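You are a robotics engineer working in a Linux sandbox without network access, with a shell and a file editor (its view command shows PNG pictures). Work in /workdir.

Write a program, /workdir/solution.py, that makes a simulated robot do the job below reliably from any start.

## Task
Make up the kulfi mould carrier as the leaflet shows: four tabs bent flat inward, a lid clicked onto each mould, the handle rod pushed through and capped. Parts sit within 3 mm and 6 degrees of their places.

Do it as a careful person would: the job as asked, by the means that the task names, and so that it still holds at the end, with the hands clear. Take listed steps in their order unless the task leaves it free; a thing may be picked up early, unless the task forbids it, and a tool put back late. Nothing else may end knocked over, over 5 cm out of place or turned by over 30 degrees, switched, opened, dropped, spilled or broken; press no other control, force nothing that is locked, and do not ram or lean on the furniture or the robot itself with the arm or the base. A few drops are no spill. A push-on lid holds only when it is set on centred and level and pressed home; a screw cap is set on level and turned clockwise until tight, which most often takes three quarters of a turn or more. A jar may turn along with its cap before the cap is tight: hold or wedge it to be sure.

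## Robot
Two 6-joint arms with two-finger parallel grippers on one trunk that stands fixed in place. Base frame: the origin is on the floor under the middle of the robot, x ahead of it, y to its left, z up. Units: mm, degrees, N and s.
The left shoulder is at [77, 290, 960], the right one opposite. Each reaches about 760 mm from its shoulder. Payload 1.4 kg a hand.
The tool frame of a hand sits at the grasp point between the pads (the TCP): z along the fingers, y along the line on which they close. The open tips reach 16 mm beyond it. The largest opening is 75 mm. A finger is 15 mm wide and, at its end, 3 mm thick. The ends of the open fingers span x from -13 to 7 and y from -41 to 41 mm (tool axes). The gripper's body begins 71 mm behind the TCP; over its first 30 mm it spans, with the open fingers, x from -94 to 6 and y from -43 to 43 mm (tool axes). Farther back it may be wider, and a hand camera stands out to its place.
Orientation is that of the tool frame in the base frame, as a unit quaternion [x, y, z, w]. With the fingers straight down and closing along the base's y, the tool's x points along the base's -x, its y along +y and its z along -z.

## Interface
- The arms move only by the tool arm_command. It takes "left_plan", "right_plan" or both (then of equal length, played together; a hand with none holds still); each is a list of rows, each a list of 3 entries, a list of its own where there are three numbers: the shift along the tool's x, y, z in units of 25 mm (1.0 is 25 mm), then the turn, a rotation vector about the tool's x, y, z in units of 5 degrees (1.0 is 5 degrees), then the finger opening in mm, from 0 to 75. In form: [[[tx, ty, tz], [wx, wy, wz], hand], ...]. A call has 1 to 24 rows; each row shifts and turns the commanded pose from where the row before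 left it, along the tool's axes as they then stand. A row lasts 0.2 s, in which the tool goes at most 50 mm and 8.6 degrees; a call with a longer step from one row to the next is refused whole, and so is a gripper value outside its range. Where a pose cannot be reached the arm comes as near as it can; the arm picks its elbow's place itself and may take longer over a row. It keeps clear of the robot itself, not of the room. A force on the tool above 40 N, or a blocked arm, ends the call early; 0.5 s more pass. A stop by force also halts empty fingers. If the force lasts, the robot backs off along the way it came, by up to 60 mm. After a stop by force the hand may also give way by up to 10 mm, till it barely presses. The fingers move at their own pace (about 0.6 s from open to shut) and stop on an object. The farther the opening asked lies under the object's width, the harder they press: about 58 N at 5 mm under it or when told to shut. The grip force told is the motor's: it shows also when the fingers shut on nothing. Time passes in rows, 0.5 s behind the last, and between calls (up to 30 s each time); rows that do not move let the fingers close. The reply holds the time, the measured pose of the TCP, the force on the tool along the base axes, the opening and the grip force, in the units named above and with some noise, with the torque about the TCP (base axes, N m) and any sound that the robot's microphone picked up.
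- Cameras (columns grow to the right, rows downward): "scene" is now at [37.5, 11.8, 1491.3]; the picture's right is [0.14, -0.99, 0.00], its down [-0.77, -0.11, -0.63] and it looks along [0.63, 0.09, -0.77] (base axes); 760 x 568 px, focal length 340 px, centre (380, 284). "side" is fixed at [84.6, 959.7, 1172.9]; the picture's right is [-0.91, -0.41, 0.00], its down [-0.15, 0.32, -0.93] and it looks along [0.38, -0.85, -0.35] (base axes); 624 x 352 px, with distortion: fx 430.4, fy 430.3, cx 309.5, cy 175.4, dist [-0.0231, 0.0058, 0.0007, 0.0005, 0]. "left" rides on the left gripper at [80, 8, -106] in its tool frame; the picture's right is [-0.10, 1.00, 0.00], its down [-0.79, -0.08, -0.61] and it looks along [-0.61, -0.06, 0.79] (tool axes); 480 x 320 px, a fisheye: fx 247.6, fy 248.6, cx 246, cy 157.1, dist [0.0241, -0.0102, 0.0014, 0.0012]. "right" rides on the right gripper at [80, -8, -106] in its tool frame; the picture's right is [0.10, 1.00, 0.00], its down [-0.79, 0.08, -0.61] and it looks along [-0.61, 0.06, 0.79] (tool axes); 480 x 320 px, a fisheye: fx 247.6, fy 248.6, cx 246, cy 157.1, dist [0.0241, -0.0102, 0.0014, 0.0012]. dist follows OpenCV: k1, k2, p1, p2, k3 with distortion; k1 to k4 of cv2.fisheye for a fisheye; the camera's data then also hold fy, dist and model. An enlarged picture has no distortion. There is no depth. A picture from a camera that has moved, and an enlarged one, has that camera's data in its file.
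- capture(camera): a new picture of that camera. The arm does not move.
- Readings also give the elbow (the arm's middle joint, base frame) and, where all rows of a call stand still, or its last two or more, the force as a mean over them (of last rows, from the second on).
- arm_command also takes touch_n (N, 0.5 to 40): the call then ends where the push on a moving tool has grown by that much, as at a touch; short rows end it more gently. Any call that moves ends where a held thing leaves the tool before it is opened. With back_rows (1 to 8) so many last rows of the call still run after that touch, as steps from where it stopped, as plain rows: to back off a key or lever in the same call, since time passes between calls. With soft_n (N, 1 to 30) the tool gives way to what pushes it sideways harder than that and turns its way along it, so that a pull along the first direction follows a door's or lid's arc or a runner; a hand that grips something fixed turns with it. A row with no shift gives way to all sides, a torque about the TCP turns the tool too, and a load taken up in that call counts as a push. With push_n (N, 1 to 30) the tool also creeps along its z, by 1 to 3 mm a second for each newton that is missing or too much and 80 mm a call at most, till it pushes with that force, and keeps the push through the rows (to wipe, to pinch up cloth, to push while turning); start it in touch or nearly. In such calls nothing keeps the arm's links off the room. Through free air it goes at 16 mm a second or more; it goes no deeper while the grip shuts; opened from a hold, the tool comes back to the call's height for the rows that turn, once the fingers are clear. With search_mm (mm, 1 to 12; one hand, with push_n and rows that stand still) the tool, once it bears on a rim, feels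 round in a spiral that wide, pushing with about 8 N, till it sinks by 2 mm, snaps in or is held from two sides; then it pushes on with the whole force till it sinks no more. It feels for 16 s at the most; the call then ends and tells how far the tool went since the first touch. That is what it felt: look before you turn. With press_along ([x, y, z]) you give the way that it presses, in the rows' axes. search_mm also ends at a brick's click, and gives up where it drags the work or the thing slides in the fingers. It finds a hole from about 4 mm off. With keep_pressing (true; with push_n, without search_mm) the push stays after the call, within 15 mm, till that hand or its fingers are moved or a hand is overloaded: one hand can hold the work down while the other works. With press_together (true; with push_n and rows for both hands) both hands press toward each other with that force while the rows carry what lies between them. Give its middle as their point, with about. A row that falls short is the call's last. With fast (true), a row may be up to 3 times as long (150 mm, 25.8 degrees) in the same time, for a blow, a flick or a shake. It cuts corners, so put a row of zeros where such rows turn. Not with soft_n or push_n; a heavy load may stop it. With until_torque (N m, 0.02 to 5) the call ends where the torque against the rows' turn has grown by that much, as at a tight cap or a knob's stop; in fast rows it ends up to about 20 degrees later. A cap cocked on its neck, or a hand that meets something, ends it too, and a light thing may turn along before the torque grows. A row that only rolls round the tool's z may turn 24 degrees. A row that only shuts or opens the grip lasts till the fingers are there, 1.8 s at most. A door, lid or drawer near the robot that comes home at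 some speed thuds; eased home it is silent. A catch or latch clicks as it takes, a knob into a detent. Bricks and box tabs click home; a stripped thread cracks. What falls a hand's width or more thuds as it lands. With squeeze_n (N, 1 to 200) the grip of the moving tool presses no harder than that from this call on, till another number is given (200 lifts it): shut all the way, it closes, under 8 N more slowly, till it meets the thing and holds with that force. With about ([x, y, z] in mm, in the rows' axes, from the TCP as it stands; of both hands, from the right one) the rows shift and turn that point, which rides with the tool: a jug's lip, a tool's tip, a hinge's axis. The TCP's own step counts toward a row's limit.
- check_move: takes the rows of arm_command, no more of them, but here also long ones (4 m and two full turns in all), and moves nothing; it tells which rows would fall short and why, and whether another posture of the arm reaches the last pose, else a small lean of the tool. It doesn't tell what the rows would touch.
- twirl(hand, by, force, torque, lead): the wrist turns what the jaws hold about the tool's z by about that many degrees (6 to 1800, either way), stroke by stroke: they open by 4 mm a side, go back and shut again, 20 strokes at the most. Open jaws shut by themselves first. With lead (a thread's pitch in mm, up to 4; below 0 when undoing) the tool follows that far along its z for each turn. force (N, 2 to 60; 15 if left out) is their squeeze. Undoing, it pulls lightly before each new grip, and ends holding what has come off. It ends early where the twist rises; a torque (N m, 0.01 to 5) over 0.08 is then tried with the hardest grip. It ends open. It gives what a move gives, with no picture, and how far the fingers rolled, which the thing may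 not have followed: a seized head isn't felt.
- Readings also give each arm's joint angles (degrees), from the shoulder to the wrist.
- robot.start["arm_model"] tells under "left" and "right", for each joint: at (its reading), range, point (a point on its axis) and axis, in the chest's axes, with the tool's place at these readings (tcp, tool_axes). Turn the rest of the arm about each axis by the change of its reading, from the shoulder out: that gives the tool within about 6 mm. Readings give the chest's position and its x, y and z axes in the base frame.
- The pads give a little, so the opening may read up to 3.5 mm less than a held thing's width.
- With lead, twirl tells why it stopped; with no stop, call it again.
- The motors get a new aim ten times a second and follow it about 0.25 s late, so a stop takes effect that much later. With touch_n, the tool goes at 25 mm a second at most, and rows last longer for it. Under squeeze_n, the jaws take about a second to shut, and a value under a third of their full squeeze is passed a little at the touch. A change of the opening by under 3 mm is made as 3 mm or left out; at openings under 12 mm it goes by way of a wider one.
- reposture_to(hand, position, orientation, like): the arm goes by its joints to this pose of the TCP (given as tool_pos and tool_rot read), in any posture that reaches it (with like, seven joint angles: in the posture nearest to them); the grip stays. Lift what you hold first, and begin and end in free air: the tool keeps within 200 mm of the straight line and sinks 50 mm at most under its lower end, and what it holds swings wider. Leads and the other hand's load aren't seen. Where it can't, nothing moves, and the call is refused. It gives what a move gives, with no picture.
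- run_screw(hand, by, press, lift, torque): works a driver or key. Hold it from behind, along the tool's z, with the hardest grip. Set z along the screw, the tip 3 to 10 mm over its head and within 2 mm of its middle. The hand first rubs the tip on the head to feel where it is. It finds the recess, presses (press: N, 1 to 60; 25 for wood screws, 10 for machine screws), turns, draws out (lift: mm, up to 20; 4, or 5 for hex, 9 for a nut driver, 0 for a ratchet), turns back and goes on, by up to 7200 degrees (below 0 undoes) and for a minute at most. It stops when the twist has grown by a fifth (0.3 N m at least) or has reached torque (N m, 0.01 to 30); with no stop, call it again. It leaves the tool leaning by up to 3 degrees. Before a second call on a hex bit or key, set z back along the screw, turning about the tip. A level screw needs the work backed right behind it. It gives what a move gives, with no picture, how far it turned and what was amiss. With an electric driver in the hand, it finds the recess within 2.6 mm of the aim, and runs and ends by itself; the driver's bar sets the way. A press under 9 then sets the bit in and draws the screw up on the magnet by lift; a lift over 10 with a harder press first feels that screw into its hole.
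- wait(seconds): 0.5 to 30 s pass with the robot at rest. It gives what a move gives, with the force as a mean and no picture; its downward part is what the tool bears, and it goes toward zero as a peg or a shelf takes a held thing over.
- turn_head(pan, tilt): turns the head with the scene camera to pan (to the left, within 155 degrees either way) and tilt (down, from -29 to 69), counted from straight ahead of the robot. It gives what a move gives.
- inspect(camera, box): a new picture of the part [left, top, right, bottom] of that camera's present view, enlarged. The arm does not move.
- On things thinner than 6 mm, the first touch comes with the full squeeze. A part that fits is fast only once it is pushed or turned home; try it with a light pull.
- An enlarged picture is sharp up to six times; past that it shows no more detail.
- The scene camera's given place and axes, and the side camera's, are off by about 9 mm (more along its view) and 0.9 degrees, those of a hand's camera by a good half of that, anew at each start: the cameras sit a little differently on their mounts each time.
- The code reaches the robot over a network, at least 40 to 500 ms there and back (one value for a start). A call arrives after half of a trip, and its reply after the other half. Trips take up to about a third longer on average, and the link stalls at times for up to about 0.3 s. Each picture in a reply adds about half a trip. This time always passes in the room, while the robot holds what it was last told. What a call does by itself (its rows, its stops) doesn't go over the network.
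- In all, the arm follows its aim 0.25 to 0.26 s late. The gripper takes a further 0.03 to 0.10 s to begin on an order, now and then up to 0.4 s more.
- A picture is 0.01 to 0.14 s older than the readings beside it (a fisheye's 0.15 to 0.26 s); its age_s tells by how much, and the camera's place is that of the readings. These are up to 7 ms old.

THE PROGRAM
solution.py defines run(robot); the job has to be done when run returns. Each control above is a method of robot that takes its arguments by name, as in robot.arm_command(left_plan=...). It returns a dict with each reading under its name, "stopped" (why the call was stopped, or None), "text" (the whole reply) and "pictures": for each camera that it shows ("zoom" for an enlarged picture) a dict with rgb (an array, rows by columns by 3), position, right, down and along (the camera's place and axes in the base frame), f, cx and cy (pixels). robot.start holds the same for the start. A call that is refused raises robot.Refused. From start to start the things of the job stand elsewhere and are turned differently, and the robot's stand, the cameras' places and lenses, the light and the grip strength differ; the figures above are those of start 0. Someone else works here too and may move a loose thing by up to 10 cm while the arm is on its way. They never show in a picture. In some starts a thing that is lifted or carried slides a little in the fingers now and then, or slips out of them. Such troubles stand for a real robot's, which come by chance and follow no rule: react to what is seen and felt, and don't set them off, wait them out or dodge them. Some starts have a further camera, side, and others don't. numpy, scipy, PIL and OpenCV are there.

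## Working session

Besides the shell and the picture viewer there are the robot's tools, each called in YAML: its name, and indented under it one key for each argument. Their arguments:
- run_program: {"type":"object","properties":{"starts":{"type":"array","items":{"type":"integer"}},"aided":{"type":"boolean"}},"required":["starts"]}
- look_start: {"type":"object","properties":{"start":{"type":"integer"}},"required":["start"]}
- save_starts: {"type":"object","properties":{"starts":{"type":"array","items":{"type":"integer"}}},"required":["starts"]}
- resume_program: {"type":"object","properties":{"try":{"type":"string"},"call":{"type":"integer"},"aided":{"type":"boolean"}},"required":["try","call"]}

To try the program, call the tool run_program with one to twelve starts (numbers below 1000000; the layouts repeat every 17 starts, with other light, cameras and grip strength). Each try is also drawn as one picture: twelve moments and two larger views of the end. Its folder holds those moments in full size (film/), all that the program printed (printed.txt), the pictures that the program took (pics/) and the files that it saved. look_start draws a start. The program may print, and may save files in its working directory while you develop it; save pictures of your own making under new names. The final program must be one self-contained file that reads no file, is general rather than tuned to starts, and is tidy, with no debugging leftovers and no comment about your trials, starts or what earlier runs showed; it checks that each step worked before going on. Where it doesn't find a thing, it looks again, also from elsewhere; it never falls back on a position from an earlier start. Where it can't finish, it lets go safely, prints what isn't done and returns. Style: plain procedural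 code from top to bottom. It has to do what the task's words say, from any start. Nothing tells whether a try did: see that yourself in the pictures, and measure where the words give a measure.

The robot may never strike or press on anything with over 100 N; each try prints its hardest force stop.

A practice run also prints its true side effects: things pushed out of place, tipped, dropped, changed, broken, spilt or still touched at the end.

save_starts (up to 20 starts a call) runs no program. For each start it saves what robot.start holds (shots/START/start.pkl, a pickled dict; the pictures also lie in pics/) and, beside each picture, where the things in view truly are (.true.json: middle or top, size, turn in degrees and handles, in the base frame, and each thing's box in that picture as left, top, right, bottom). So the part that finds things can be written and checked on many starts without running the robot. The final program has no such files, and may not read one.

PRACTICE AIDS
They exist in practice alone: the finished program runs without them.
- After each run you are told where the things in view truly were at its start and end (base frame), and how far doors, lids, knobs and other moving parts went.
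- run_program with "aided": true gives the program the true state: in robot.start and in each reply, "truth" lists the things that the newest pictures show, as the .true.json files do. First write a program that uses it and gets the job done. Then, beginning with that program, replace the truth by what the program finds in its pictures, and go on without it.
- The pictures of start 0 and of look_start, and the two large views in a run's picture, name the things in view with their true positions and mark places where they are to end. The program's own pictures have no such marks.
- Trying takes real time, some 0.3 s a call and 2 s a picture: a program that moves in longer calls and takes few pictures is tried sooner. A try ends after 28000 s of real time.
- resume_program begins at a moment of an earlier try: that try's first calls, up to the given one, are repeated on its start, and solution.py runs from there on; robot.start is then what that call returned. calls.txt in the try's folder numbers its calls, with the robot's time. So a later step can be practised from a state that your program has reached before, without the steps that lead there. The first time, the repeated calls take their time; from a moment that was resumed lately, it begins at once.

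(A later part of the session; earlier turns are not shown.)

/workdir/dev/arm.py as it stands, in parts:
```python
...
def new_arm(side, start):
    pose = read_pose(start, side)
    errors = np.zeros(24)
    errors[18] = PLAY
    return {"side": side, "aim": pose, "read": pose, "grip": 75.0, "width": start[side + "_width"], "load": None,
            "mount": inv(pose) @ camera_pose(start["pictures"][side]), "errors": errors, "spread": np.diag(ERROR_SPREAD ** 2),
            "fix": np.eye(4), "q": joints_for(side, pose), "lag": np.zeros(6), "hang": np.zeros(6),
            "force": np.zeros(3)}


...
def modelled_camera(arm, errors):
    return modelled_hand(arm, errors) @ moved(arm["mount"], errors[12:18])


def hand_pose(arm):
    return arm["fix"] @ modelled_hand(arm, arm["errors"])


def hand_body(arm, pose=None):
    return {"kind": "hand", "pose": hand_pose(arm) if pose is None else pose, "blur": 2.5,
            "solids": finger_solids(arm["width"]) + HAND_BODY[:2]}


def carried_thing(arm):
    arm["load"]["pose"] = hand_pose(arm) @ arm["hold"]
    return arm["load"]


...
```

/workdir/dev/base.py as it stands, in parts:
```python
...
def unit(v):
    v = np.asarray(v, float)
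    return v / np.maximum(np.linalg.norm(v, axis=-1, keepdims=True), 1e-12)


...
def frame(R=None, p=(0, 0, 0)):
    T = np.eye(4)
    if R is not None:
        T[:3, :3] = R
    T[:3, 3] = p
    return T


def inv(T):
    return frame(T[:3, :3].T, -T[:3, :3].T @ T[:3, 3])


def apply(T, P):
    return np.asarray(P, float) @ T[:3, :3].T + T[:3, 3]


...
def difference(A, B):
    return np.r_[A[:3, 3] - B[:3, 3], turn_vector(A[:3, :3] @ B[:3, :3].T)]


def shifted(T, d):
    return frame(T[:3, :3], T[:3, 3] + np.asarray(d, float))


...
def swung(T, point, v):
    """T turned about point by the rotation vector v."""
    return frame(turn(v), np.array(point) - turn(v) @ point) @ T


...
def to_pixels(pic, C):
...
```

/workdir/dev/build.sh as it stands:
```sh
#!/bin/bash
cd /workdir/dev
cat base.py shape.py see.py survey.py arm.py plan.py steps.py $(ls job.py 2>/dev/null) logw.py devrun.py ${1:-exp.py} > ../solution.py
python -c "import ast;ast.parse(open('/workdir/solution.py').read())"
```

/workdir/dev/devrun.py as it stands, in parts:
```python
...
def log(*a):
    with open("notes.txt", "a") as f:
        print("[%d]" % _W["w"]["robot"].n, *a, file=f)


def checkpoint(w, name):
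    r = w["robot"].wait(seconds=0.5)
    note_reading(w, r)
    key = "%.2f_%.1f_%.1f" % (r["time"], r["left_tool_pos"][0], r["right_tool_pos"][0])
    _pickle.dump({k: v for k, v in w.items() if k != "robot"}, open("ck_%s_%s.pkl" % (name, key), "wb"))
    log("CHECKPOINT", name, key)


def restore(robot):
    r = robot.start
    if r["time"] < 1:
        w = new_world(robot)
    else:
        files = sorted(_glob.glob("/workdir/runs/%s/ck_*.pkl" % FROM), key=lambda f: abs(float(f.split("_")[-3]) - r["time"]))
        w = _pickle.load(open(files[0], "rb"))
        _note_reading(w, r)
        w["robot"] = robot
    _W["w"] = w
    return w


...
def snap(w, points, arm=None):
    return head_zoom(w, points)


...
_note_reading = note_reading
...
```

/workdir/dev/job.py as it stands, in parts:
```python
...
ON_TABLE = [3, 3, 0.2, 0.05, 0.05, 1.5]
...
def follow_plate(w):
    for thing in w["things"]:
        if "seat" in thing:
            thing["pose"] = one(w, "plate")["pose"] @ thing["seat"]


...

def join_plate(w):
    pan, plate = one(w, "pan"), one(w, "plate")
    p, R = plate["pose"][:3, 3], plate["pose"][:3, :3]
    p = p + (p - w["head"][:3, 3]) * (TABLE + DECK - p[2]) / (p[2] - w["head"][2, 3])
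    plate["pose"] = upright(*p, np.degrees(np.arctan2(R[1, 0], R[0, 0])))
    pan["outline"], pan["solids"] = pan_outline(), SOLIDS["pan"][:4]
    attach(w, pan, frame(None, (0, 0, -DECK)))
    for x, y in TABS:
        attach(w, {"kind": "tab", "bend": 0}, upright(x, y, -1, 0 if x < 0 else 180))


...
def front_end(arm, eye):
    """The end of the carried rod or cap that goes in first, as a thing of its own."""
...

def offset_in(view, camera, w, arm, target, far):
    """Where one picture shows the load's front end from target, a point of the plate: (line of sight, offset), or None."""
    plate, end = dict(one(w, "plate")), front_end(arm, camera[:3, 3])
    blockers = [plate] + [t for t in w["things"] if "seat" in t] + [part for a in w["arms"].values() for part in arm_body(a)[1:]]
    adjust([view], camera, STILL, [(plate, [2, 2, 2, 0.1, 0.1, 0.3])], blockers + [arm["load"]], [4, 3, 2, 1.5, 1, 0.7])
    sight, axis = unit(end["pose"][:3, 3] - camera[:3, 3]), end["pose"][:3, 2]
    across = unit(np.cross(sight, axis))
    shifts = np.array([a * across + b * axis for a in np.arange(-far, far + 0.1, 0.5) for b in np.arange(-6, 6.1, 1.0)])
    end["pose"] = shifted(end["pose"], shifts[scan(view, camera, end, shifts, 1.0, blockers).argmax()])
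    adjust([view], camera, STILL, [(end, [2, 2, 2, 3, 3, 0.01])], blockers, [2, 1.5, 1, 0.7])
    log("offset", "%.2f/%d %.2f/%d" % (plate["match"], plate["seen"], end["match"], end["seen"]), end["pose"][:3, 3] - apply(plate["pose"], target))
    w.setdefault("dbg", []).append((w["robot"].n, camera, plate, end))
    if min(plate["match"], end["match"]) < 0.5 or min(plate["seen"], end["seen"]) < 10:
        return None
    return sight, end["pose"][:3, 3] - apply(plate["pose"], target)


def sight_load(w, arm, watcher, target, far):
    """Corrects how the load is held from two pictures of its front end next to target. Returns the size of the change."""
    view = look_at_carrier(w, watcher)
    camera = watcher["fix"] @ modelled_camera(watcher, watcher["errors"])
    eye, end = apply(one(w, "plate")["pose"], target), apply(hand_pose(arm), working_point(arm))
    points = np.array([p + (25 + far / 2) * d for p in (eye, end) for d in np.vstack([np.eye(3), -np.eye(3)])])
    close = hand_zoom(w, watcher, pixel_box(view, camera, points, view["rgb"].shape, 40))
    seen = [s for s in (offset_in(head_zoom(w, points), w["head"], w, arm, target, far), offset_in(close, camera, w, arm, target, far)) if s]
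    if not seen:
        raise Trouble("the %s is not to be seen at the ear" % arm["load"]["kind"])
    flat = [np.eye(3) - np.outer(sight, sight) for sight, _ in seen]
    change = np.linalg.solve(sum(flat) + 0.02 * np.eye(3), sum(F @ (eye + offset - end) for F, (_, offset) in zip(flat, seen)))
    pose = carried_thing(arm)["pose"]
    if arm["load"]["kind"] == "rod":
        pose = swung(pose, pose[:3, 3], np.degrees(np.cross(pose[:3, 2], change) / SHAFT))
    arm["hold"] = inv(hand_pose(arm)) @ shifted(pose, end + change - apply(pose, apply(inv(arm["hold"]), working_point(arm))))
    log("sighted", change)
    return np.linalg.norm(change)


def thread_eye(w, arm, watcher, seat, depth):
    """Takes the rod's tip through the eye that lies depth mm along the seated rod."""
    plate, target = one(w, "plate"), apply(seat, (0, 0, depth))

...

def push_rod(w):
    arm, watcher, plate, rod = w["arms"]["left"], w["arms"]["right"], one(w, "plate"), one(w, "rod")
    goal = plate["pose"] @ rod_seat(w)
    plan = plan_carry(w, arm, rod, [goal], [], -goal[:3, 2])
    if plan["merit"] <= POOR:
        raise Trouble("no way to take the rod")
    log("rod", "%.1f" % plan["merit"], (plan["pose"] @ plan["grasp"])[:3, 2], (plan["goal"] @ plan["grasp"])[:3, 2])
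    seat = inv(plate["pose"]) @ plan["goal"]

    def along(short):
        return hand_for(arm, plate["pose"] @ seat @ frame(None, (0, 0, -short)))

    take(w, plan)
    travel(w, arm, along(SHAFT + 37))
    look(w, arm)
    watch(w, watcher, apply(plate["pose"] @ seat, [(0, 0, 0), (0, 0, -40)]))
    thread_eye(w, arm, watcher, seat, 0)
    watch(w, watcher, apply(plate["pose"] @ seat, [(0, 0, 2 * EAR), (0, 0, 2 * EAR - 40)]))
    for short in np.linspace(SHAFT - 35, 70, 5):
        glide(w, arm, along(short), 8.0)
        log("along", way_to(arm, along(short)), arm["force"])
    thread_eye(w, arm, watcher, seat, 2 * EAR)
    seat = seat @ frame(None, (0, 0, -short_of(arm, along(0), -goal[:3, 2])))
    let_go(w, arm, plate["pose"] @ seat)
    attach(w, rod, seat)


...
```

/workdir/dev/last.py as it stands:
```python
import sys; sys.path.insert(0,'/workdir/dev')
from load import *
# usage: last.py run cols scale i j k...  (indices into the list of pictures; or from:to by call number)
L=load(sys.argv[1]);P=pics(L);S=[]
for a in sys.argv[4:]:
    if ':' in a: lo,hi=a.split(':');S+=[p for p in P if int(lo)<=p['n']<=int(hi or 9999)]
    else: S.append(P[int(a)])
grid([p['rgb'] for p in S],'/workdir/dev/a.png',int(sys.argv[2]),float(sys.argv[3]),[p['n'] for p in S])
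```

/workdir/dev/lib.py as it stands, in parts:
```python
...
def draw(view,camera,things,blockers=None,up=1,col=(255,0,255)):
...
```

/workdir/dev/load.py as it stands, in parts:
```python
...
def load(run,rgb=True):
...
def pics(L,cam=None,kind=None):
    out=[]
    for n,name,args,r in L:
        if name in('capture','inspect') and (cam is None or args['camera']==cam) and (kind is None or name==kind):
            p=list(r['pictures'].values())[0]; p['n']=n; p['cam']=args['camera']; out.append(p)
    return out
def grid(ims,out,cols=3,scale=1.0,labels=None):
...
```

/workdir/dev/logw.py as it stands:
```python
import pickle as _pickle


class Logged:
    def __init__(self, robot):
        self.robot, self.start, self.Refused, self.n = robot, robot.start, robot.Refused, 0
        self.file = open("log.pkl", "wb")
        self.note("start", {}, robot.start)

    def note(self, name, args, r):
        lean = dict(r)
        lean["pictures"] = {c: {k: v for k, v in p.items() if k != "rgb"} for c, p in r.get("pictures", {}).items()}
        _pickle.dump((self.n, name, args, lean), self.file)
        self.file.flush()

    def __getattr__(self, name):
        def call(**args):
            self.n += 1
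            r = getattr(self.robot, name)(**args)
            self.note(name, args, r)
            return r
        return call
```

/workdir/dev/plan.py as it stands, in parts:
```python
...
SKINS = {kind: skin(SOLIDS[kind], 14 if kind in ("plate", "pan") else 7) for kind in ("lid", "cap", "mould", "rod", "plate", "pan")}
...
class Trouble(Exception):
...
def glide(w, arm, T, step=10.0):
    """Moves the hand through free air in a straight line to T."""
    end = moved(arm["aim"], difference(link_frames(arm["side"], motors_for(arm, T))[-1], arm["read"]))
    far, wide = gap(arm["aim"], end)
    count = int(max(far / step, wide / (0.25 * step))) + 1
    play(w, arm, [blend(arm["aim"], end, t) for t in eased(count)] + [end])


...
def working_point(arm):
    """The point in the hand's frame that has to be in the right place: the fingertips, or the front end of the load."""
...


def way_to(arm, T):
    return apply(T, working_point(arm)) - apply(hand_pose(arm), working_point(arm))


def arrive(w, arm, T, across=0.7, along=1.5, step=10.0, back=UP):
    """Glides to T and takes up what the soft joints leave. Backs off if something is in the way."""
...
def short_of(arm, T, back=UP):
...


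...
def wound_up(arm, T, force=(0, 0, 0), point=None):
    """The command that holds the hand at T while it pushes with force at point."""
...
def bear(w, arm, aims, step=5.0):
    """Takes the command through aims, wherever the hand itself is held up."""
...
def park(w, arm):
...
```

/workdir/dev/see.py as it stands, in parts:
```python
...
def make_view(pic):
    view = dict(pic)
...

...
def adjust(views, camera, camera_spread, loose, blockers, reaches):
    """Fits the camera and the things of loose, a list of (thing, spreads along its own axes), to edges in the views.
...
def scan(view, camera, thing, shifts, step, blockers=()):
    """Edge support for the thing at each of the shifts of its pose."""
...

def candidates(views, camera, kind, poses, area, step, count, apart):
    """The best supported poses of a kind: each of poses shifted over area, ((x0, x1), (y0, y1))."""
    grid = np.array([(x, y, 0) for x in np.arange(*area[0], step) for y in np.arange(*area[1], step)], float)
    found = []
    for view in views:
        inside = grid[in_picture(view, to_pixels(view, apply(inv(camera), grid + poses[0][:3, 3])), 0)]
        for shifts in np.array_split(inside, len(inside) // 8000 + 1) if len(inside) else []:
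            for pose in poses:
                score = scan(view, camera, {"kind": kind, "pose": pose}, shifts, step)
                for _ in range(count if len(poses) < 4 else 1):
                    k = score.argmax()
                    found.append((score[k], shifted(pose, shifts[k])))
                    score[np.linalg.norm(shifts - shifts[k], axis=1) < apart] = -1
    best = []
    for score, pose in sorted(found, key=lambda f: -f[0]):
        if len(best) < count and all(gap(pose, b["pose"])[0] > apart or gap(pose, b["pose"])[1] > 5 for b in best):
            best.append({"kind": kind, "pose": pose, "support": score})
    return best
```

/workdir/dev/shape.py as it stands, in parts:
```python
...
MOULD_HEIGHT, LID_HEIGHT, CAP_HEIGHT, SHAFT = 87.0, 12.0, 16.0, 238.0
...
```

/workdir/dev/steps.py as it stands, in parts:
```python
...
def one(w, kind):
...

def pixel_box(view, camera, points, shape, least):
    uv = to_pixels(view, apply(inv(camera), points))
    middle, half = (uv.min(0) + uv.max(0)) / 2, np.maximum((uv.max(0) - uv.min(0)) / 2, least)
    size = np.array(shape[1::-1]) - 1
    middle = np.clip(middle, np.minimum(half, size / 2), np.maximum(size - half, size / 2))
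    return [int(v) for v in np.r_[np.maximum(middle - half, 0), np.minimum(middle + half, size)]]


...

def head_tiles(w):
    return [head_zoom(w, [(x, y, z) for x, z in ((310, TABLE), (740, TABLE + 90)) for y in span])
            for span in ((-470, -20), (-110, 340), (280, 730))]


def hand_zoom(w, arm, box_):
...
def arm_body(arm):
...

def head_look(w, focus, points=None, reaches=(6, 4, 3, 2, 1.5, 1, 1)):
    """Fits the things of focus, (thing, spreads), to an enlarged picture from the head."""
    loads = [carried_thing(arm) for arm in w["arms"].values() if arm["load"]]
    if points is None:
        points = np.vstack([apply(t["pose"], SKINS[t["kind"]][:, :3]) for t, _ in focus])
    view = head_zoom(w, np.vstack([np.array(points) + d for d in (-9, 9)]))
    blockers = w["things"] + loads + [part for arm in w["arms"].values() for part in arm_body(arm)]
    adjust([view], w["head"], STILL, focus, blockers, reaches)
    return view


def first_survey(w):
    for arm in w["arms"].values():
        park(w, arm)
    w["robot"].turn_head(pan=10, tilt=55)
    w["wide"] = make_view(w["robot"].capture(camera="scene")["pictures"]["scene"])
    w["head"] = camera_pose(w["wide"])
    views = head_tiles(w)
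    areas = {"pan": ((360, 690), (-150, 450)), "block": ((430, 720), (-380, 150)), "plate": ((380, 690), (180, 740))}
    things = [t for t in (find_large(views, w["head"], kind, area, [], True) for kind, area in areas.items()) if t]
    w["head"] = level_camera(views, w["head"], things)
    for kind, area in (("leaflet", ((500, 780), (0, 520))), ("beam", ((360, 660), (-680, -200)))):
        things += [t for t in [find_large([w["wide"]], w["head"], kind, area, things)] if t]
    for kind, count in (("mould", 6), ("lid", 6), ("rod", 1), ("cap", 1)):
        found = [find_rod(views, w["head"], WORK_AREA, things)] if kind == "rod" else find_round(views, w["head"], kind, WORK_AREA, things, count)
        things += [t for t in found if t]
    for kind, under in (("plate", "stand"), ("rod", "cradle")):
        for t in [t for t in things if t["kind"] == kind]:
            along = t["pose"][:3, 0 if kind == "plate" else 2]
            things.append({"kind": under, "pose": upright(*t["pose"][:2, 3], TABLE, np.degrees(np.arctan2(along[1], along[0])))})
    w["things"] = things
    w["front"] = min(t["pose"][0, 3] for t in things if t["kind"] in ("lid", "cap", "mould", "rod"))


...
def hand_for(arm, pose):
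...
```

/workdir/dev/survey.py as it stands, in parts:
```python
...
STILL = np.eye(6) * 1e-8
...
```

```bash
cd /workdir/dev; cat > exp.py <<'E'


FROM = "022_*"


def run(robot):
    w = restore(Logged(robot))
    try:
        head_look(w, [(one(w, "plate"), ON_TABLE)])
        follow_plate(w)
        push_rod(w)
        for arm in w["arms"].values():
            park(w, arm)
        snap(w, apply(one(w, "plate")["pose"], SKINS["plate"][:, :3] * [1.3, 1, 1]))
        checkpoint(w, "rod")
    except Exception:
        log(_tb.format_exc())
        print("EXC")
    _pickle.dump(w.get("dbg"), open("dbg.pkl", "wb"))
E
./build.sh
```

```text
(no output)
```

resume_program:
  try: "022_start0"
  call: 439

```text
start 0: the program ran to its end; ended at 896 s after 55 calls; force stops 0; side effects: none; picture: runs/023_start0/film.png
truly, at the start (base frame, mm): carrier pan middle [515.0, 152.0, 786.0], turned -85.0 degrees; hole plate middle [533.0, 449.0, 824.0], turned -80.0 degrees; kulfi mould middle [665.0, -43.0, 803.0], turned -152.0 degrees; kulfi mould middle [682.0, -267.0, 803.0], turned 155.0 degrees; kulfi mould middle [685.0, -152.0, 803.0], turned 31.0 degrees; kulfi mould middle [479.0, -215.0, 803.0], turned 88.0 degrees; kulfi mould middle [565.0, -282.0, 803.0], turned 5.0 degrees; kulfi mould middle [438.0, -303.0, 803.0], turned 137.0 degrees; handle rod middle [407.0, 461.0, 780.0], turned -173.0 degrees; mould lid middle [392.0, 136.0, 766.0], turned -150.0 degrees; mould lid middle [381.0, 23.0, 766.0], turned 64.0 degrees; mould lid middle [417.0, -220.0, 766.0], turned -94.0 degrees; mould lid middle [467.0, -2.0, 766.0], turned -176.0 degrees; mould lid middle [482.0, -116.0, 766.0], turned -93.0 degrees; mould lid middle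 [408.0, -129.0, 766.0], turned -166.0 degrees; rod cap middle [611.0, 218.0, 768.0], turned 0.0 degrees
truly, at the end (base frame, mm): carrier pan middle [422.0, 117.0, 786.0], turned -90.0 degrees; hole plate middle [422.0, 116.0, 858.0], turned -90.0 degrees; kulfi mould middle [388.0, 118.0, 805.0], turned -122.0 degrees; kulfi mould middle [453.0, 59.0, 805.0], turned 151.0 degrees; kulfi mould middle [732.0, -115.0, 776.0], turned 171.0 degrees; kulfi mould middle [388.0, 173.0, 806.0], turned 131.0 degrees; kulfi mould middle [454.0, 117.0, 806.0], turned 47.0 degrees; kulfi mould middle [454.0, 176.0, 806.0], turned -172.0 degrees; handle rod middle [424.0, 136.0, 860.0], turned 124.0 degrees; mould lid middle [454.0, 176.0, 845.0], turned -170.0 degrees; mould lid middle [384.0, -380.0, 766.0], turned 3.0 degrees; mould lid middle [417.0, -220.0, 766.0], turned -94.0 degrees; mould lid middle [382.0, -280.0, 766.0], turned 101.0 degrees; mould lid middle [388.0, 173.0, 845.0], turned -62.0 degrees; mould lid middle [408.0, -129.0, 766.0], turned -166.0 degrees; rod cap middle [611.0, 218.0, 768.0], turned 0.0 degrees
```

```bash
cd /workdir/runs/023_start0; cat notes.txt | cut -c1-200; cat printed.txt; cd /workdir/dev; python last.py 023_start0 4 0.6 0:999
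```

```text
[1] head | plate 0.92/205 [-0.43 -3.66 -0.5  -0.09  0.    0.31]
[1] rod 6.5 [ 0. -0. -1.] [ 0.27 -0.01 -0.96]
[4] look l 0.00/0 [ 0.04 -0.02  0.34  0.02 -0.01  0.  ] | rod 0.75/68 [-0.73  3.81 -0.02  0.01 -0.   -0.59]
[13] load rod 0.83 [ 0.54  0.03 -0.08 -0.2   1.08  0.03]
[13] look l 0.00/0 [ 0.  0. -0. -0.  0.  0.]
[17] look r 0.00/0 [ 0.06 -0.06 -0.71 -0.07  0.03 -0.  ] | plate 0.83/30 [-0.07  0.85  0.04  0.01  0.    0.26]
[19] offset 0.91/53 0.97/36 [ 0.37 25.84 -0.42]
[19] offset 0.00/0 0.00/0 [ 4.06 32.2  28.59]
[19] sighted [ 0.39 -0.19  0.19]
[25] eye True [-0.14 10.03  1.04] [ -0.18 -10.06  -0.31   0.17  -0.2    0.07]
[27] along [-0.08  0.63 -0.4 ] [-4.4 -2.  -3.1]
[28] along [-0.33 -0.6  -0.4 ] [ 0.9  0.7 -0.6]
[29] along [-0.52  0.19 -0.62] [ 1.2  1.2 -0.6]
[30] along [-0.44 -0.5   0.29] [4.6 1.2 0.8]
[31] along [ 0.02 -0.83  0.34] [ 2.6  0.4 -0.3]
[33] look r 0.00/0 [ 0.05  0.3   0.52 -0.09 -0.08 -0.  ] | plate 0.85/109 [-1.39 -1.77 -0.03  0.02  0.   -0.58]
[35] offset 0.91/79 1.00/36 [-0.66 26.6  -0.59]
[35] offset 0.00/0 0.00/0 [ 6.63 33.95 29.7 ]
[35] sighted [-2.64 -1.18 -1.85]
[47] eye True [-1.82 11.91  1.06] [  0.34 -11.95   0.17   0.28  -0.39   0.33]
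[55] CHECKPOINT rod 895.90_191.9_196.4
```

View /workdir/dev/a.png

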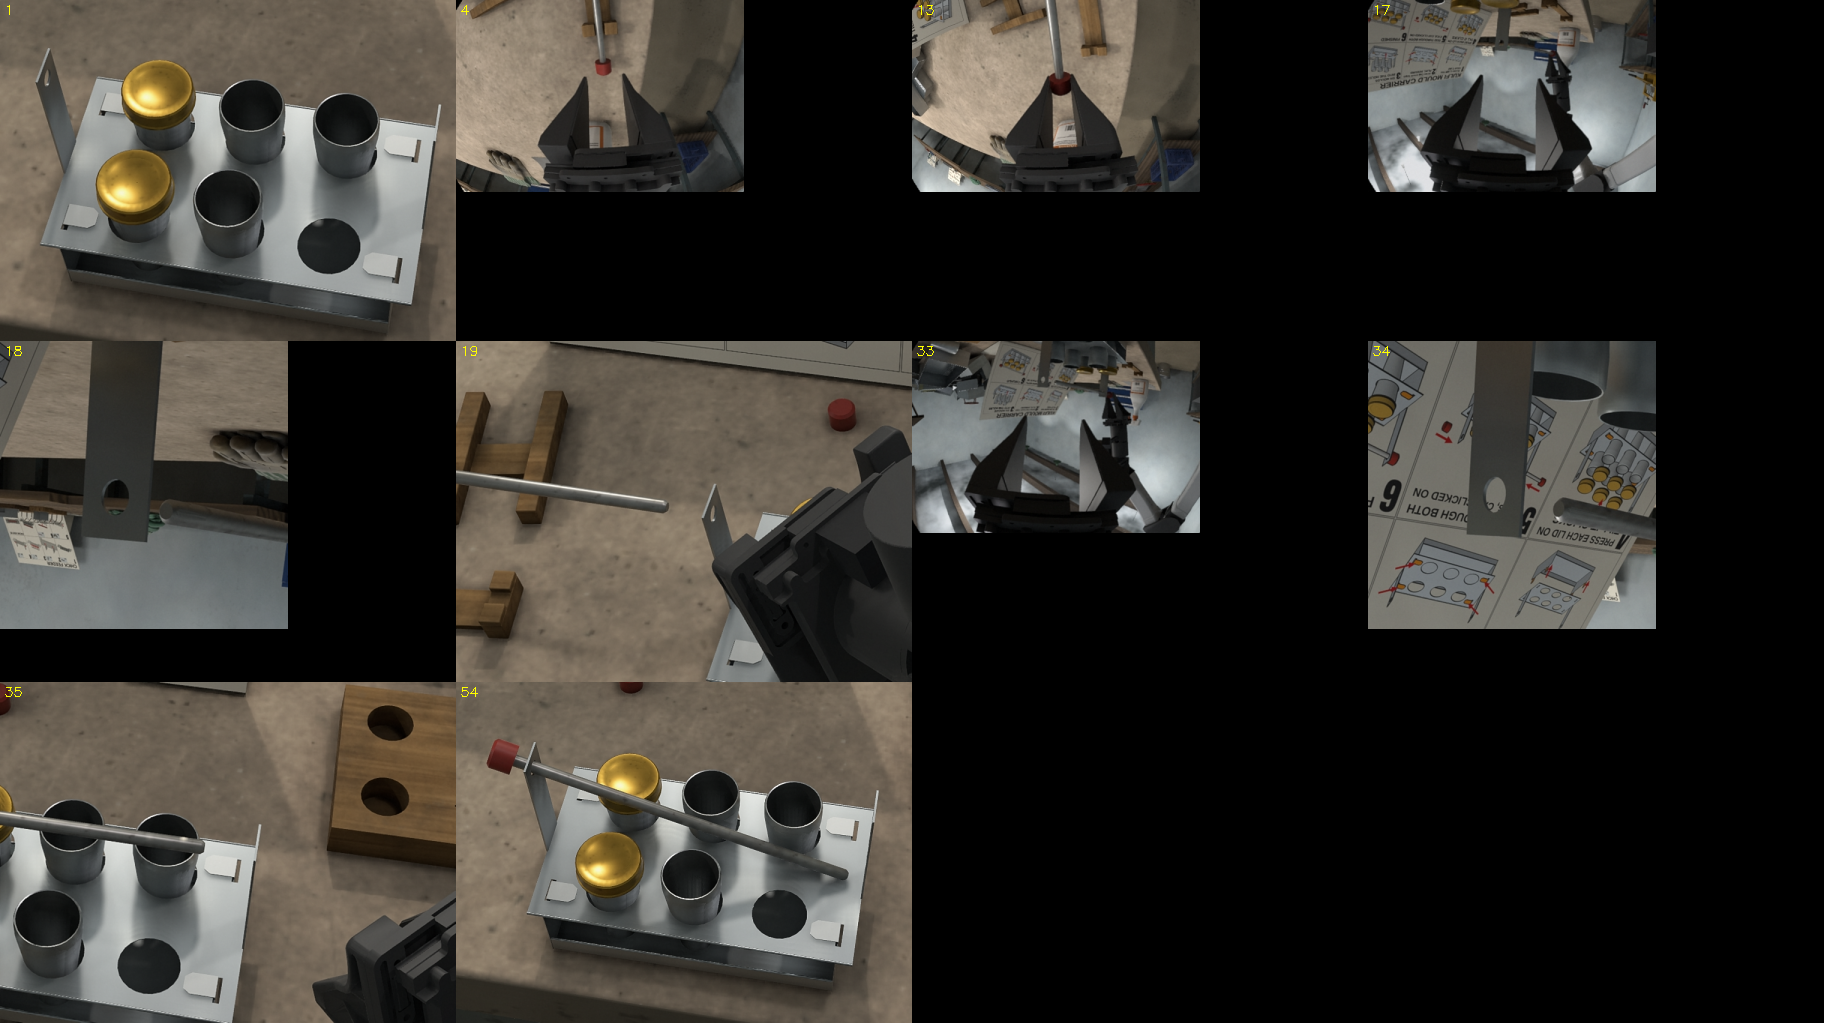

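```bash
cd /workdir/dev; cat > t27.py <<'E'
from lib import *
run='023_start0';L=load(run);P={p['n']:p for p in pics(L)}
w=pickle.load(open(glob.glob('/workdir/runs/023_start0/ck_rod*')[0],'rb'))
for n in (1,19,35,54):
    plate=dict(one(w,'plate'));v=make_view(P[n])
    adjust([v],w['head'],STILL,[(plate,[8,8,0.2,.05,.05,2])],[plate]+[t for t in w['things'] if 'seat' in t and t['kind']!='rod'],[12,10,8,6,4,3,2,1.5,1])
    print(n,plate['pose'][:3,3].round(1),np.degrees(np.arctan2(plate['pose'][1,0],plate['pose'][0,0])).round(2),plate['match'],plate['seen'])
for x in L:
    if 35<=x[0]<=50 and x[1]=='arm_command':
        r=x[3];k=list(x[2])[0];print(x[0],k,len(x[2][k]),r['left_tool_pos'],r['left_force'],r['left_ft_torque'],r['left_width'])
E
python t27.py
```

```text
1 [429.8 125.  810.6] -90.74 0.9213483146067416 178
19 [428.8 124.6 810.9] -90.8 0.6382978723404256 94
35 [429.5 125.2 810.9] -90.62 0.9340659340659341 91
54 [429.5 114.4 810.7] -90.57 0.8781725888324873 197
36 left_plan 4 [417.9, 272.6, 902.8] [2.0, 0.6, -0.4] [0.1, -0.01, 0.01] 18.9
37 left_plan 3 [417.3, 264.4, 902.4] [1.7, 0.8, -0.6] [0.11, 0.04, -0.06] 18.9
38 left_plan 2 [416.2, 264.3, 902.5] [2.4, 1.0, -1.5] [0.13, -0.01, -0.03] 18.9
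39 left_plan 2 [416.2, 263.5, 902.6] [0.8, 0.5, -1.7] [0.14, -0.02, 0.01] 18.9
40 left_plan 2 [415.5, 263.5, 902.6] [-1.6, 0.2, -2.3] [0.09, -0.1, 0.0] 18.9
41 left_plan 2 [415.5, 263.8, 902.7] [-0.4, 0.3, -2.6] [0.07, -0.07, 0.02] 18.9
42 left_plan 2 [416.1, 264.2, 902.8] [1.2, -0.7, -0.7] [0.1, 0.04, 0.02] 18.9
43 left_plan 2 [416.2, 265.0, 902.7] [0.3, 0.6, -2.0] [0.14, 0.07, 0.04] 18.9
44 left_plan 2 [419.1, 265.7, 902.9] [-1.3, -0.6, -2.1] [0.14, 0.02, 0.04] 18.9
45 left_plan 4 [420.4, 258.9, 902.3] [-0.8, 1.2, -1.3] [0.05, -0.02, 0.01] 18.9
46 left_plan 3 [419.1, 257.8, 902.9] [-1.7, 1.6, -1.9] [0.03, -0.1, -0.03] 18.9
47 left_plan 5 [418.1, 247.9, 902.9] [2.2, 1.3, -0.8] [-0.03, -0.03, 0.01] 18.9
48 left_plan 2 [419.1, 249.3, 902.8] [1.1, -0.3, -0.5] [0.13, 0.03, 0.08] 18.9
49 left_plan 2 [422.5, 246.3, 905.1] [-0.7, 0.3, -0.2] [0.12, 0.0, 0.0] 30.1
50 left_plan 7 [425.5, 245.3, 957.6] [3.0, -0.1, -1.5] [0.05, -0.06, -0.02] 30.1
```

```bash
cd /workdir/dev; python - <<'E'
j=open('job.py').read()
old=j[j.index('def offset_in('):j.index('def push_rod(')]
new='''def offset_in(view, camera, w, arm, target, far):
    """Where one picture shows the load's front end from target, a point of the plate: (line of sight, offset), or None."""
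    plate, end = dict(one(w, "plate")), front_end(arm, camera[:3, 3])
    blockers = [t for t in w["things"] if "seat" in t] + [hand_body(a) for a in w["arms"].values()]
    sight, axis = unit(end["pose"][:3, 3] - camera[:3, 3]), end["pose"][:3, 2]
    across = unit(np.cross(sight, axis))
    slide(view, camera, plate, (6 * across, 6 * np.cross(sight, across)), blockers + [arm["load"]])
    adjust([view], camera, STILL, [(plate, [2, 2, 2, 0.1, 0.1, 0.3])], blockers + [plate, arm["load"]], [3, 2, 1.5, 1, 0.7])
    end["pose"] = shifted(end["pose"], (plate["pose"] - one(w, "plate")["pose"])[:3, 3])
    slide(view, camera, end, (far * across, 6 * axis), blockers + [plate])
    adjust([view], camera, STILL, [(end, [2, 2, 2, 3, 3, 0.01])], blockers + [plate], [2, 1.5, 1, 0.7])
    log("offset", "%.2f/%d %.2f/%d" % (plate["match"], plate["seen"], end["match"], end["seen"]), end["pose"][:3, 3] - apply(plate["pose"], target))
    w.setdefault("dbg", []).append((w["robot"].n, camera, plate, end))
    if min(plate["match"], end["match"]) < 0.5 or min(plate["seen"], end["seen"]) < 10:
        return None
    return sight, end["pose"][:3, 3] - apply(plate["pose"], target)


def sight_load(w, arm, watcher, target, far):
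    """Corrects how the load is held from two pictures of its front end next to target. Returns the size of the change."""
    camera = watcher["fix"] @ modelled_camera(watcher, watcher["errors"])
    eye, end = apply(one(w, "plate")["pose"], target), apply(hand_pose(arm), working_point(arm))
    points = np.array([p + (25 + far / 2) * d for p in (eye, end) for d in np.vstack([np.eye(3), -np.eye(3)])])
    close = hand_zoom(w, watcher, pixel_box(watcher["lens"], camera, points, 40))
    seen = [s for s in (offset_in(head_zoom(w, points), w["head"], w, arm, target, far), offset_in(close, camera, w, arm, target, far)) if s]
    if not seen:
        raise Trouble("the %s is not to be seen at the ear" % arm["load"]["kind"])
    flat = [np.eye(3) - np.outer(sight, sight) for sight, _ in seen]
    change = np.linalg.solve(sum(flat) + 0.02 * np.eye(3), sum(F @ (eye + offset - end) for F, (_, offset) in zip(flat, seen)))
    pose = carried_thing(arm)["pose"]
    if arm["load"]["kind"] == "rod":
        pose = swung(pose, pose[:3, 3], np.degrees(np.cross(pose[:3, 2], change) / SHAFT))
    arm["hold"] = inv(hand_pose(arm)) @ shifted(pose, end + change - apply(pose, apply(inv(arm["hold"]), working_point(arm))))
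    log("sighted", change)
    return np.linalg.norm(change)


def thread_eye(w, arm, watcher, seat, depth):
    """Takes the rod's tip through the eye that lies depth mm along the seated rod. A miss shows by the carrier giving way."""
    plate, target = one(w, "plate"), apply(seat, (0, 0, depth))

    def line_up():
        return hand_for(arm, plate["pose"] @ seat @ frame(None, (0, 0, depth - SHAFT))), -(plate["pose"] @ seat)[:3, 2]

    find_carrier(w)
    for attempt in range(8):
        for far in (30, 10, 10):
            T, back = line_up()
            arrive(w, arm, shifted(T, 25 * back), 2.0, 3.0, 8.0, back)
            if sight_load(w, arm, watcher, target, far) < 4:
                break
        T, back = line_up()
        arrive(w, arm, shifted(T, 3.5 * back), 1.0, 1.5, 5.0, back)
        log("before eye", way_to(arm, T))
        glide(w, arm, shifted(T, -9 * back), 2.5)
        find_carrier(w)
        T, back = line_up()
        log("eye", way_to(arm, T), difference(hand_pose(arm), T))
        if short_of(arm, T, back) < -4:
            return
        bear(w, arm, [wound_up(arm, shifted(T, 20 * back))])
    raise Trouble("the rod does not go through an eye")


'''
j=j.replace(old,new)
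j=j.replace('''def join_plate(w):''','''def find_carrier(w):
    plate = one(w, "plate")
    head_look(w, [(plate, ON_TABLE)], 14)
    follow_plate(w)
    if plate["match"] < 0.5:
        raise Trouble("the carrier is not where it was")


def join_plate(w):''')
open('job.py','w').write(j)

s=open('steps.py').read()
old=s[s.index('def pixel_box('):s.index('def head_tiles(')]
new='''def pixel_box(view, camera, points, least):
    uv = to_pixels(view, apply(inv(camera), points))
    middle, half = (uv.min(0) + uv.max(0)) / 2, np.maximum((uv.max(0) - uv.min(0)) / 2, least)
    size = np.array(view["rgb"].shape[1::-1]) - 1
    middle = np.clip(middle, np.minimum(half, size / 2), np.maximum(size - half, size / 2))
    return [int(v) for v in np.r_[np.maximum(middle - half, 0), np.minimum(middle + half, size)]]


def head_zoom(w, points):
    return make_view(w["robot"].inspect(camera="scene", box=pixel_box(w["wide"], w["head"], points, 45))["pictures"]["zoom"])


'''
s=s.replace(old,new)
old=s[s.index('def head_look('):s.index('def first_survey(')]
new='''def head_look(w, focus, far=0):
    """Fits the things of focus, (thing, spreads), to an enlarged picture from the head; they may have slid by far."""
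    loads = [carried_thing(arm) for arm in w["arms"].values() if arm["load"]]
    points = np.vstack([apply(t["pose"], SKINS[t["kind"]][:, :3]) for t, _ in focus])
    view = head_zoom(w, np.vstack([points + d for d in (-9 - far / 2, 9 + far / 2)]))
    blockers = w["things"] + loads + [part for arm in w["arms"].values() for part in arm_body(arm)]
    for thing, _ in focus if far else ():
        slide(view, w["head"], thing, far * np.eye(3)[:2], [b for b in blockers if b is not thing])
    adjust([view], w["head"], STILL, focus, blockers, (6, 4, 3, 2, 1.5, 1, 1))
    return view


'''
s=s.replace(old,new)
open('steps.py','w').write(s)

e=open('see.py').read()
e=e.replace('''def candidates(''','''def slide(view, camera, thing, spans, blockers):
    """Shifts a thing, by up to each of two spans either way, to where the picture bears it out best."""
    a, b = [np.outer(np.linspace(-1, 1, 2 * int(np.linalg.norm(s)) + 1), s) for s in spans]
    shifts = (a[:, None] + b).reshape(-1, 3)
    thing["pose"] = shifted(thing["pose"], shifts[scan(view, camera, thing, shifts, 1.5, blockers).argmax()])


def candidates(''')
open('see.py','w').write(e)
a=open('arm.py').read()
a=a.replace('''"force": np.zeros(3)}''','''"force": np.zeros(3), "lens": start["pictures"][side]}''')
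open('arm.py','w').write(a)
d=open('devrun.py').read()
d=d.replace('''        _note_reading(w, r)
''','''        _note_reading(w, r)
        for side, arm in w["arms"].items():
            arm.setdefault("lens", _pickle.load(open("/workdir/shots/0/start.pkl", "rb"))["pictures"][side])
''')
open('devrun.py','w').write(d)
E
grep -n "head_look(" *.py | grep -v "^t[0-9]" | cut -c1-160; ./build.sh
```

```text
devrun.py:68:def head_look(w, focus, *a, **k):
devrun.py:73:    out = _head_look(w, focus, *a, **k)
dry.py:34:def head_look(w,focus,*a,**k):
exp.py:9:        head_look(w, [(one(w, "plate"), ON_TABLE)])
job.py:135:    head_look(w, [(plate, ON_TABLE)], 14)
job.py:171:    head_look(w, [(pan, STANDING)])
job.py:178:        head_look(w, [(plate, [4, 4, 0.7, 2, 2, 3]), (pan, [0.5, 0.5, 0.05, 0.01, 0.01, 0.3])])
job.py:192:    head_look(w, [(plate, [3, 3, 5, 2, 2, 2]), (pan, ON_TABLE)])
steps.py:58:def head_look(w, focus, far=0):
```

resume_program:
  try: "022_start0"
  call: 439

```text
start 0: the program ran to its end; ended at 899 s after 61 calls; force stops 0; side effects: none; picture: runs/024_start0/film.png
truly, at the start (base frame, mm): carrier pan middle [515.0, 152.0, 786.0], turned -85.0 degrees; hole plate middle [533.0, 449.0, 824.0], turned -80.0 degrees; kulfi mould middle [665.0, -43.0, 803.0], turned -152.0 degrees; kulfi mould middle [682.0, -267.0, 803.0], turned 155.0 degrees; kulfi mould middle [685.0, -152.0, 803.0], turned 31.0 degrees; kulfi mould middle [479.0, -215.0, 803.0], turned 88.0 degrees; kulfi mould middle [565.0, -282.0, 803.0], turned 5.0 degrees; kulfi mould middle [438.0, -303.0, 803.0], turned 137.0 degrees; handle rod middle [407.0, 461.0, 780.0], turned -173.0 degrees; mould lid middle [392.0, 136.0, 766.0], turned -150.0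 degrees; mould lid middle [381.0, 23.0, 766.0], turned 64.0 degrees; mould lid middle [417.0, -220.0, 766.0], turned -94.0 degrees; mould lid middle [467.0, -2.0, 766.0], turned -176.0 degrees; mould lid middle [482.0, -116.0, 766.0], turned -93.0 degrees; mould lid middle [408.0, -129.0, 766.0], turned -166.0 degrees; rod cap middle [611.0, 218.0, 768.0], turned 0.0 degrees
truly, at the end (base frame, mm): carrier pan middle [423.0, 128.0, 786.0], turned -91.0 degrees; hole plate middle [422.0, 126.0, 858.0], turned -90.0 degrees; kulfi mould middle [389.0, 128.0, 806.0], turned -123.0 degrees; kulfi mould middle [454.0, 70.0, 806.0], turned 150.0 degrees; kulfi mould middle [732.0, -115.0, 776.0], turned 171.0 degrees; kulfi mould middle [390.0, 184.0, 805.0], turned 130.0 degrees; kulfi mould middle [455.0, 127.0, 805.0], turned 46.0 degrees; kulfi mould middle [456.0, 186.0, 806.0], turned -173.0 degrees; handle rod middle [423.0, 146.0, 860.0], turned 65.0 degrees; mould lid middle [456.0, 185.0, 845.0], turned -171.0 degrees; mould lid middle [384.0, -380.0, 766.0], turned 3.0 degrees; mould lid middle [417.0, -220.0, 766.0], turned -94.0 degrees; mould lid middle [382.0, -280.0, 766.0], turned 101.0 degrees; mould lid middle [390.0, 184.0, 845.0], turned -63.0 degrees; mould lid middle [408.0, -129.0, 766.0], turned -166.0 degrees; rod cap middle [611.0, 218.0, 768.0], turned 0.0 degrees
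```

```bash
cd /workdir/runs/024_start0; cat notes.txt | cut -c1-200; cd /workdir/dev; python last.py 024_start0 3 0.8 30:999
```

```text
[1] head | plate 0.92/205 [-0.43 -3.66 -0.47 -0.1   0.    0.31]
[1] rod 6.5 [ 0. -0. -1.] [ 0.27 -0.01 -0.96]
[4] look l 0.00/0 [ 0.03 -0.03  0.23  0.01 -0.01  0.  ] | rod 0.78/67 [-1.04  3.75 -0.02  0.01 -0.   -0.82]
[14] load rod 0.80 [ 0.16 -0.01 -0.14 -0.17  0.42  0.01]
[14] look l 0.00/0 [ 0.  0. -0. -0.  0.  0.]
[17] head | plate 0.87/60 [-0.4  -0.4  -0.01  0.03 -0.01 -0.1 ]
[20] offset 0.85/54 0.97/36 [-0.3  22.66  0.73]
[20] offset 1.00/28 1.00/33 [-0.87 21.68  0.24]
[20] sighted [ 1.43 -1.97 -0.48]
[27] before eye [-0.18 -3.17  0.32]
[29] head | plate 0.81/53 [-0.09 -0.52 -0.03  0.03 -0.01  0.05]
[29] eye [ 0.18  7.85 -0.01] [-1.03 -7.83 -0.34 -0.08  0.26  0.2 ]
[31] along [-0.28  0.01 -0.04] [ 1.1  0.9 -0.6]
[32] along [-0.3  -1.24 -0.7 ] [ 1.6  1.8 -0.1]
[33] along [-0.24  1.1  -0.47] [ 2.3  1.2 -0.6]
[34] along [-0.21 -0.46  0.33] [ 2.7  1.1 -1. ]
[35] along [ 0.48 -0.31  0.19] [ 2.2  1.5 -0.3]
[36] head | plate 0.94/189 [ 0.63  0.5  -0.37 -0.08 -0.01  0.18]
[39] offset 0.94/106 1.00/36 [-2.3  26.44 -1.32]
[39] offset 0.96/27 0.94/36 [ 1.88 19.45  6.26]
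[39] sighted [-0.03 -2.07  4.35]
[43] offset 0.93/102 1.00/36 [-2.57 27.21 -1.17]
[43] offset 0.81/26 1.00/31 [ 1.86 29.43 -4.19]
[43] sighted [-1.67  3.13 -5.4 ]
[47] offset 0.94/103 1.00/36 [-0.01 26.45 -0.66]
[47] offset 0.85/27 0.94/36 [ 1.65 18.6   7.25]
[47] sighted [ 0.81 -2.34  5.93]
[51] before eye [ 0.65 -3.22  0.67]
[53] head | plate 0.95/193 [ 0.11 -0.2  -0.27 -0.04 -0.01 -0.01]
[53] eye [-0.7   5.08  4.12] [ 0.54 -5.18 -1.15  0.69  0.16  0.04]
[61] CHECKPOINT rod 899.00_192.0_196.9
```

View /workdir/dev/a.png

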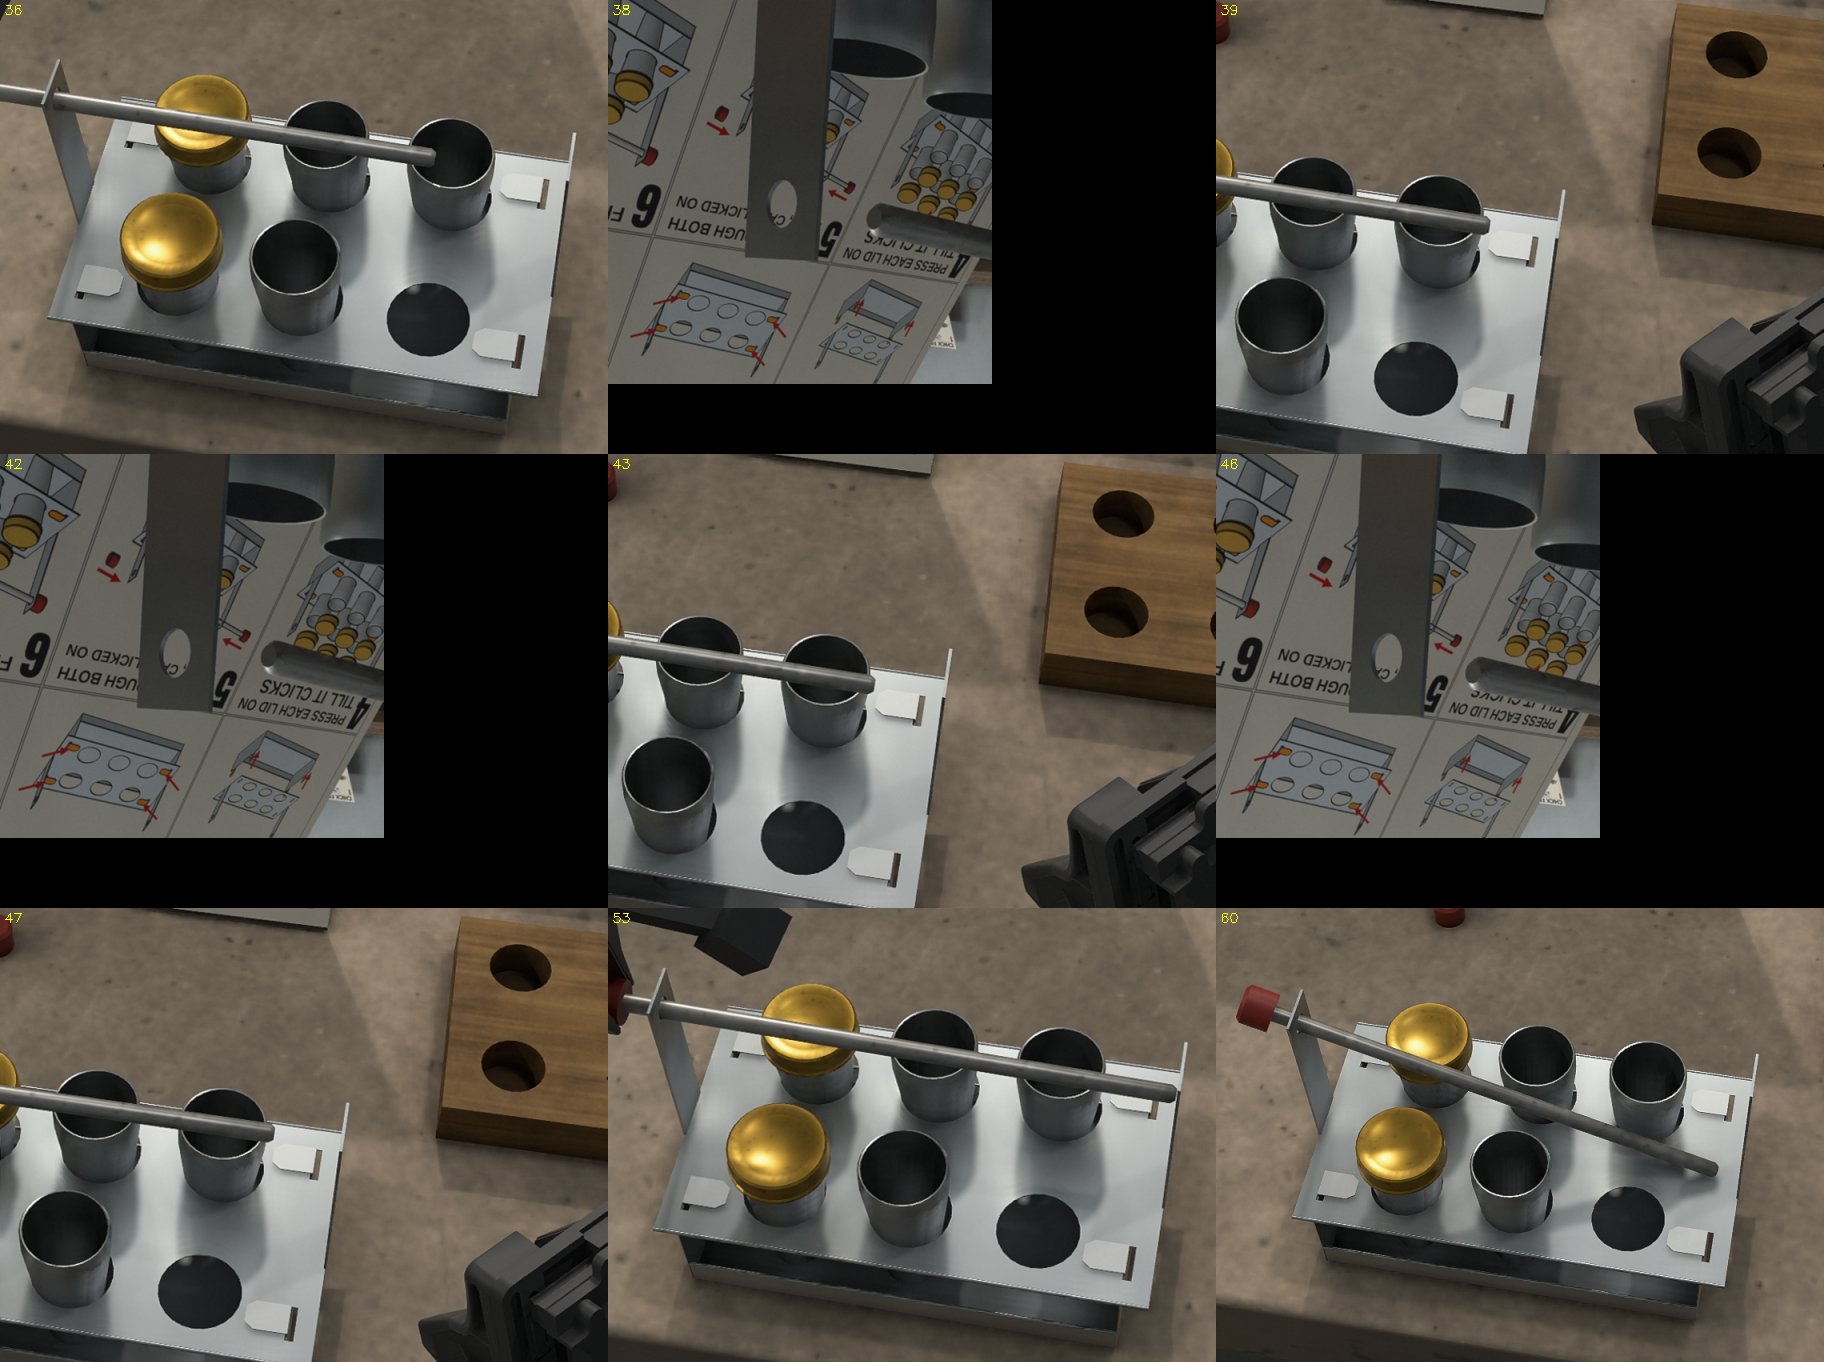

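```bash
cd /workdir/dev; cat > t28.py <<'E'
from lib import *
run=sys.argv[1];L=load(run);P=pics(L)
D=pickle.load(open(f'/workdir/runs/{run}/dbg.pkl','rb'));ims=[]
for k,(n,camera,plate,end) in enumerate(D):
    if str(k) not in sys.argv[2:]: continue
    p=[p for p in P if p['n']==(n if k%2==0 else n-1)][0];v=make_view(p)
    im=draw(v,camera,[plate,end],[plate],1.5,(0,255,0));im=cv2.dilate(im,np.ones((2,2),np.uint8));ims.append(im)
grid(ims,'a.png',3)
E
python t28.py 024_start0 3 5 7
```

```text
(no output)
```

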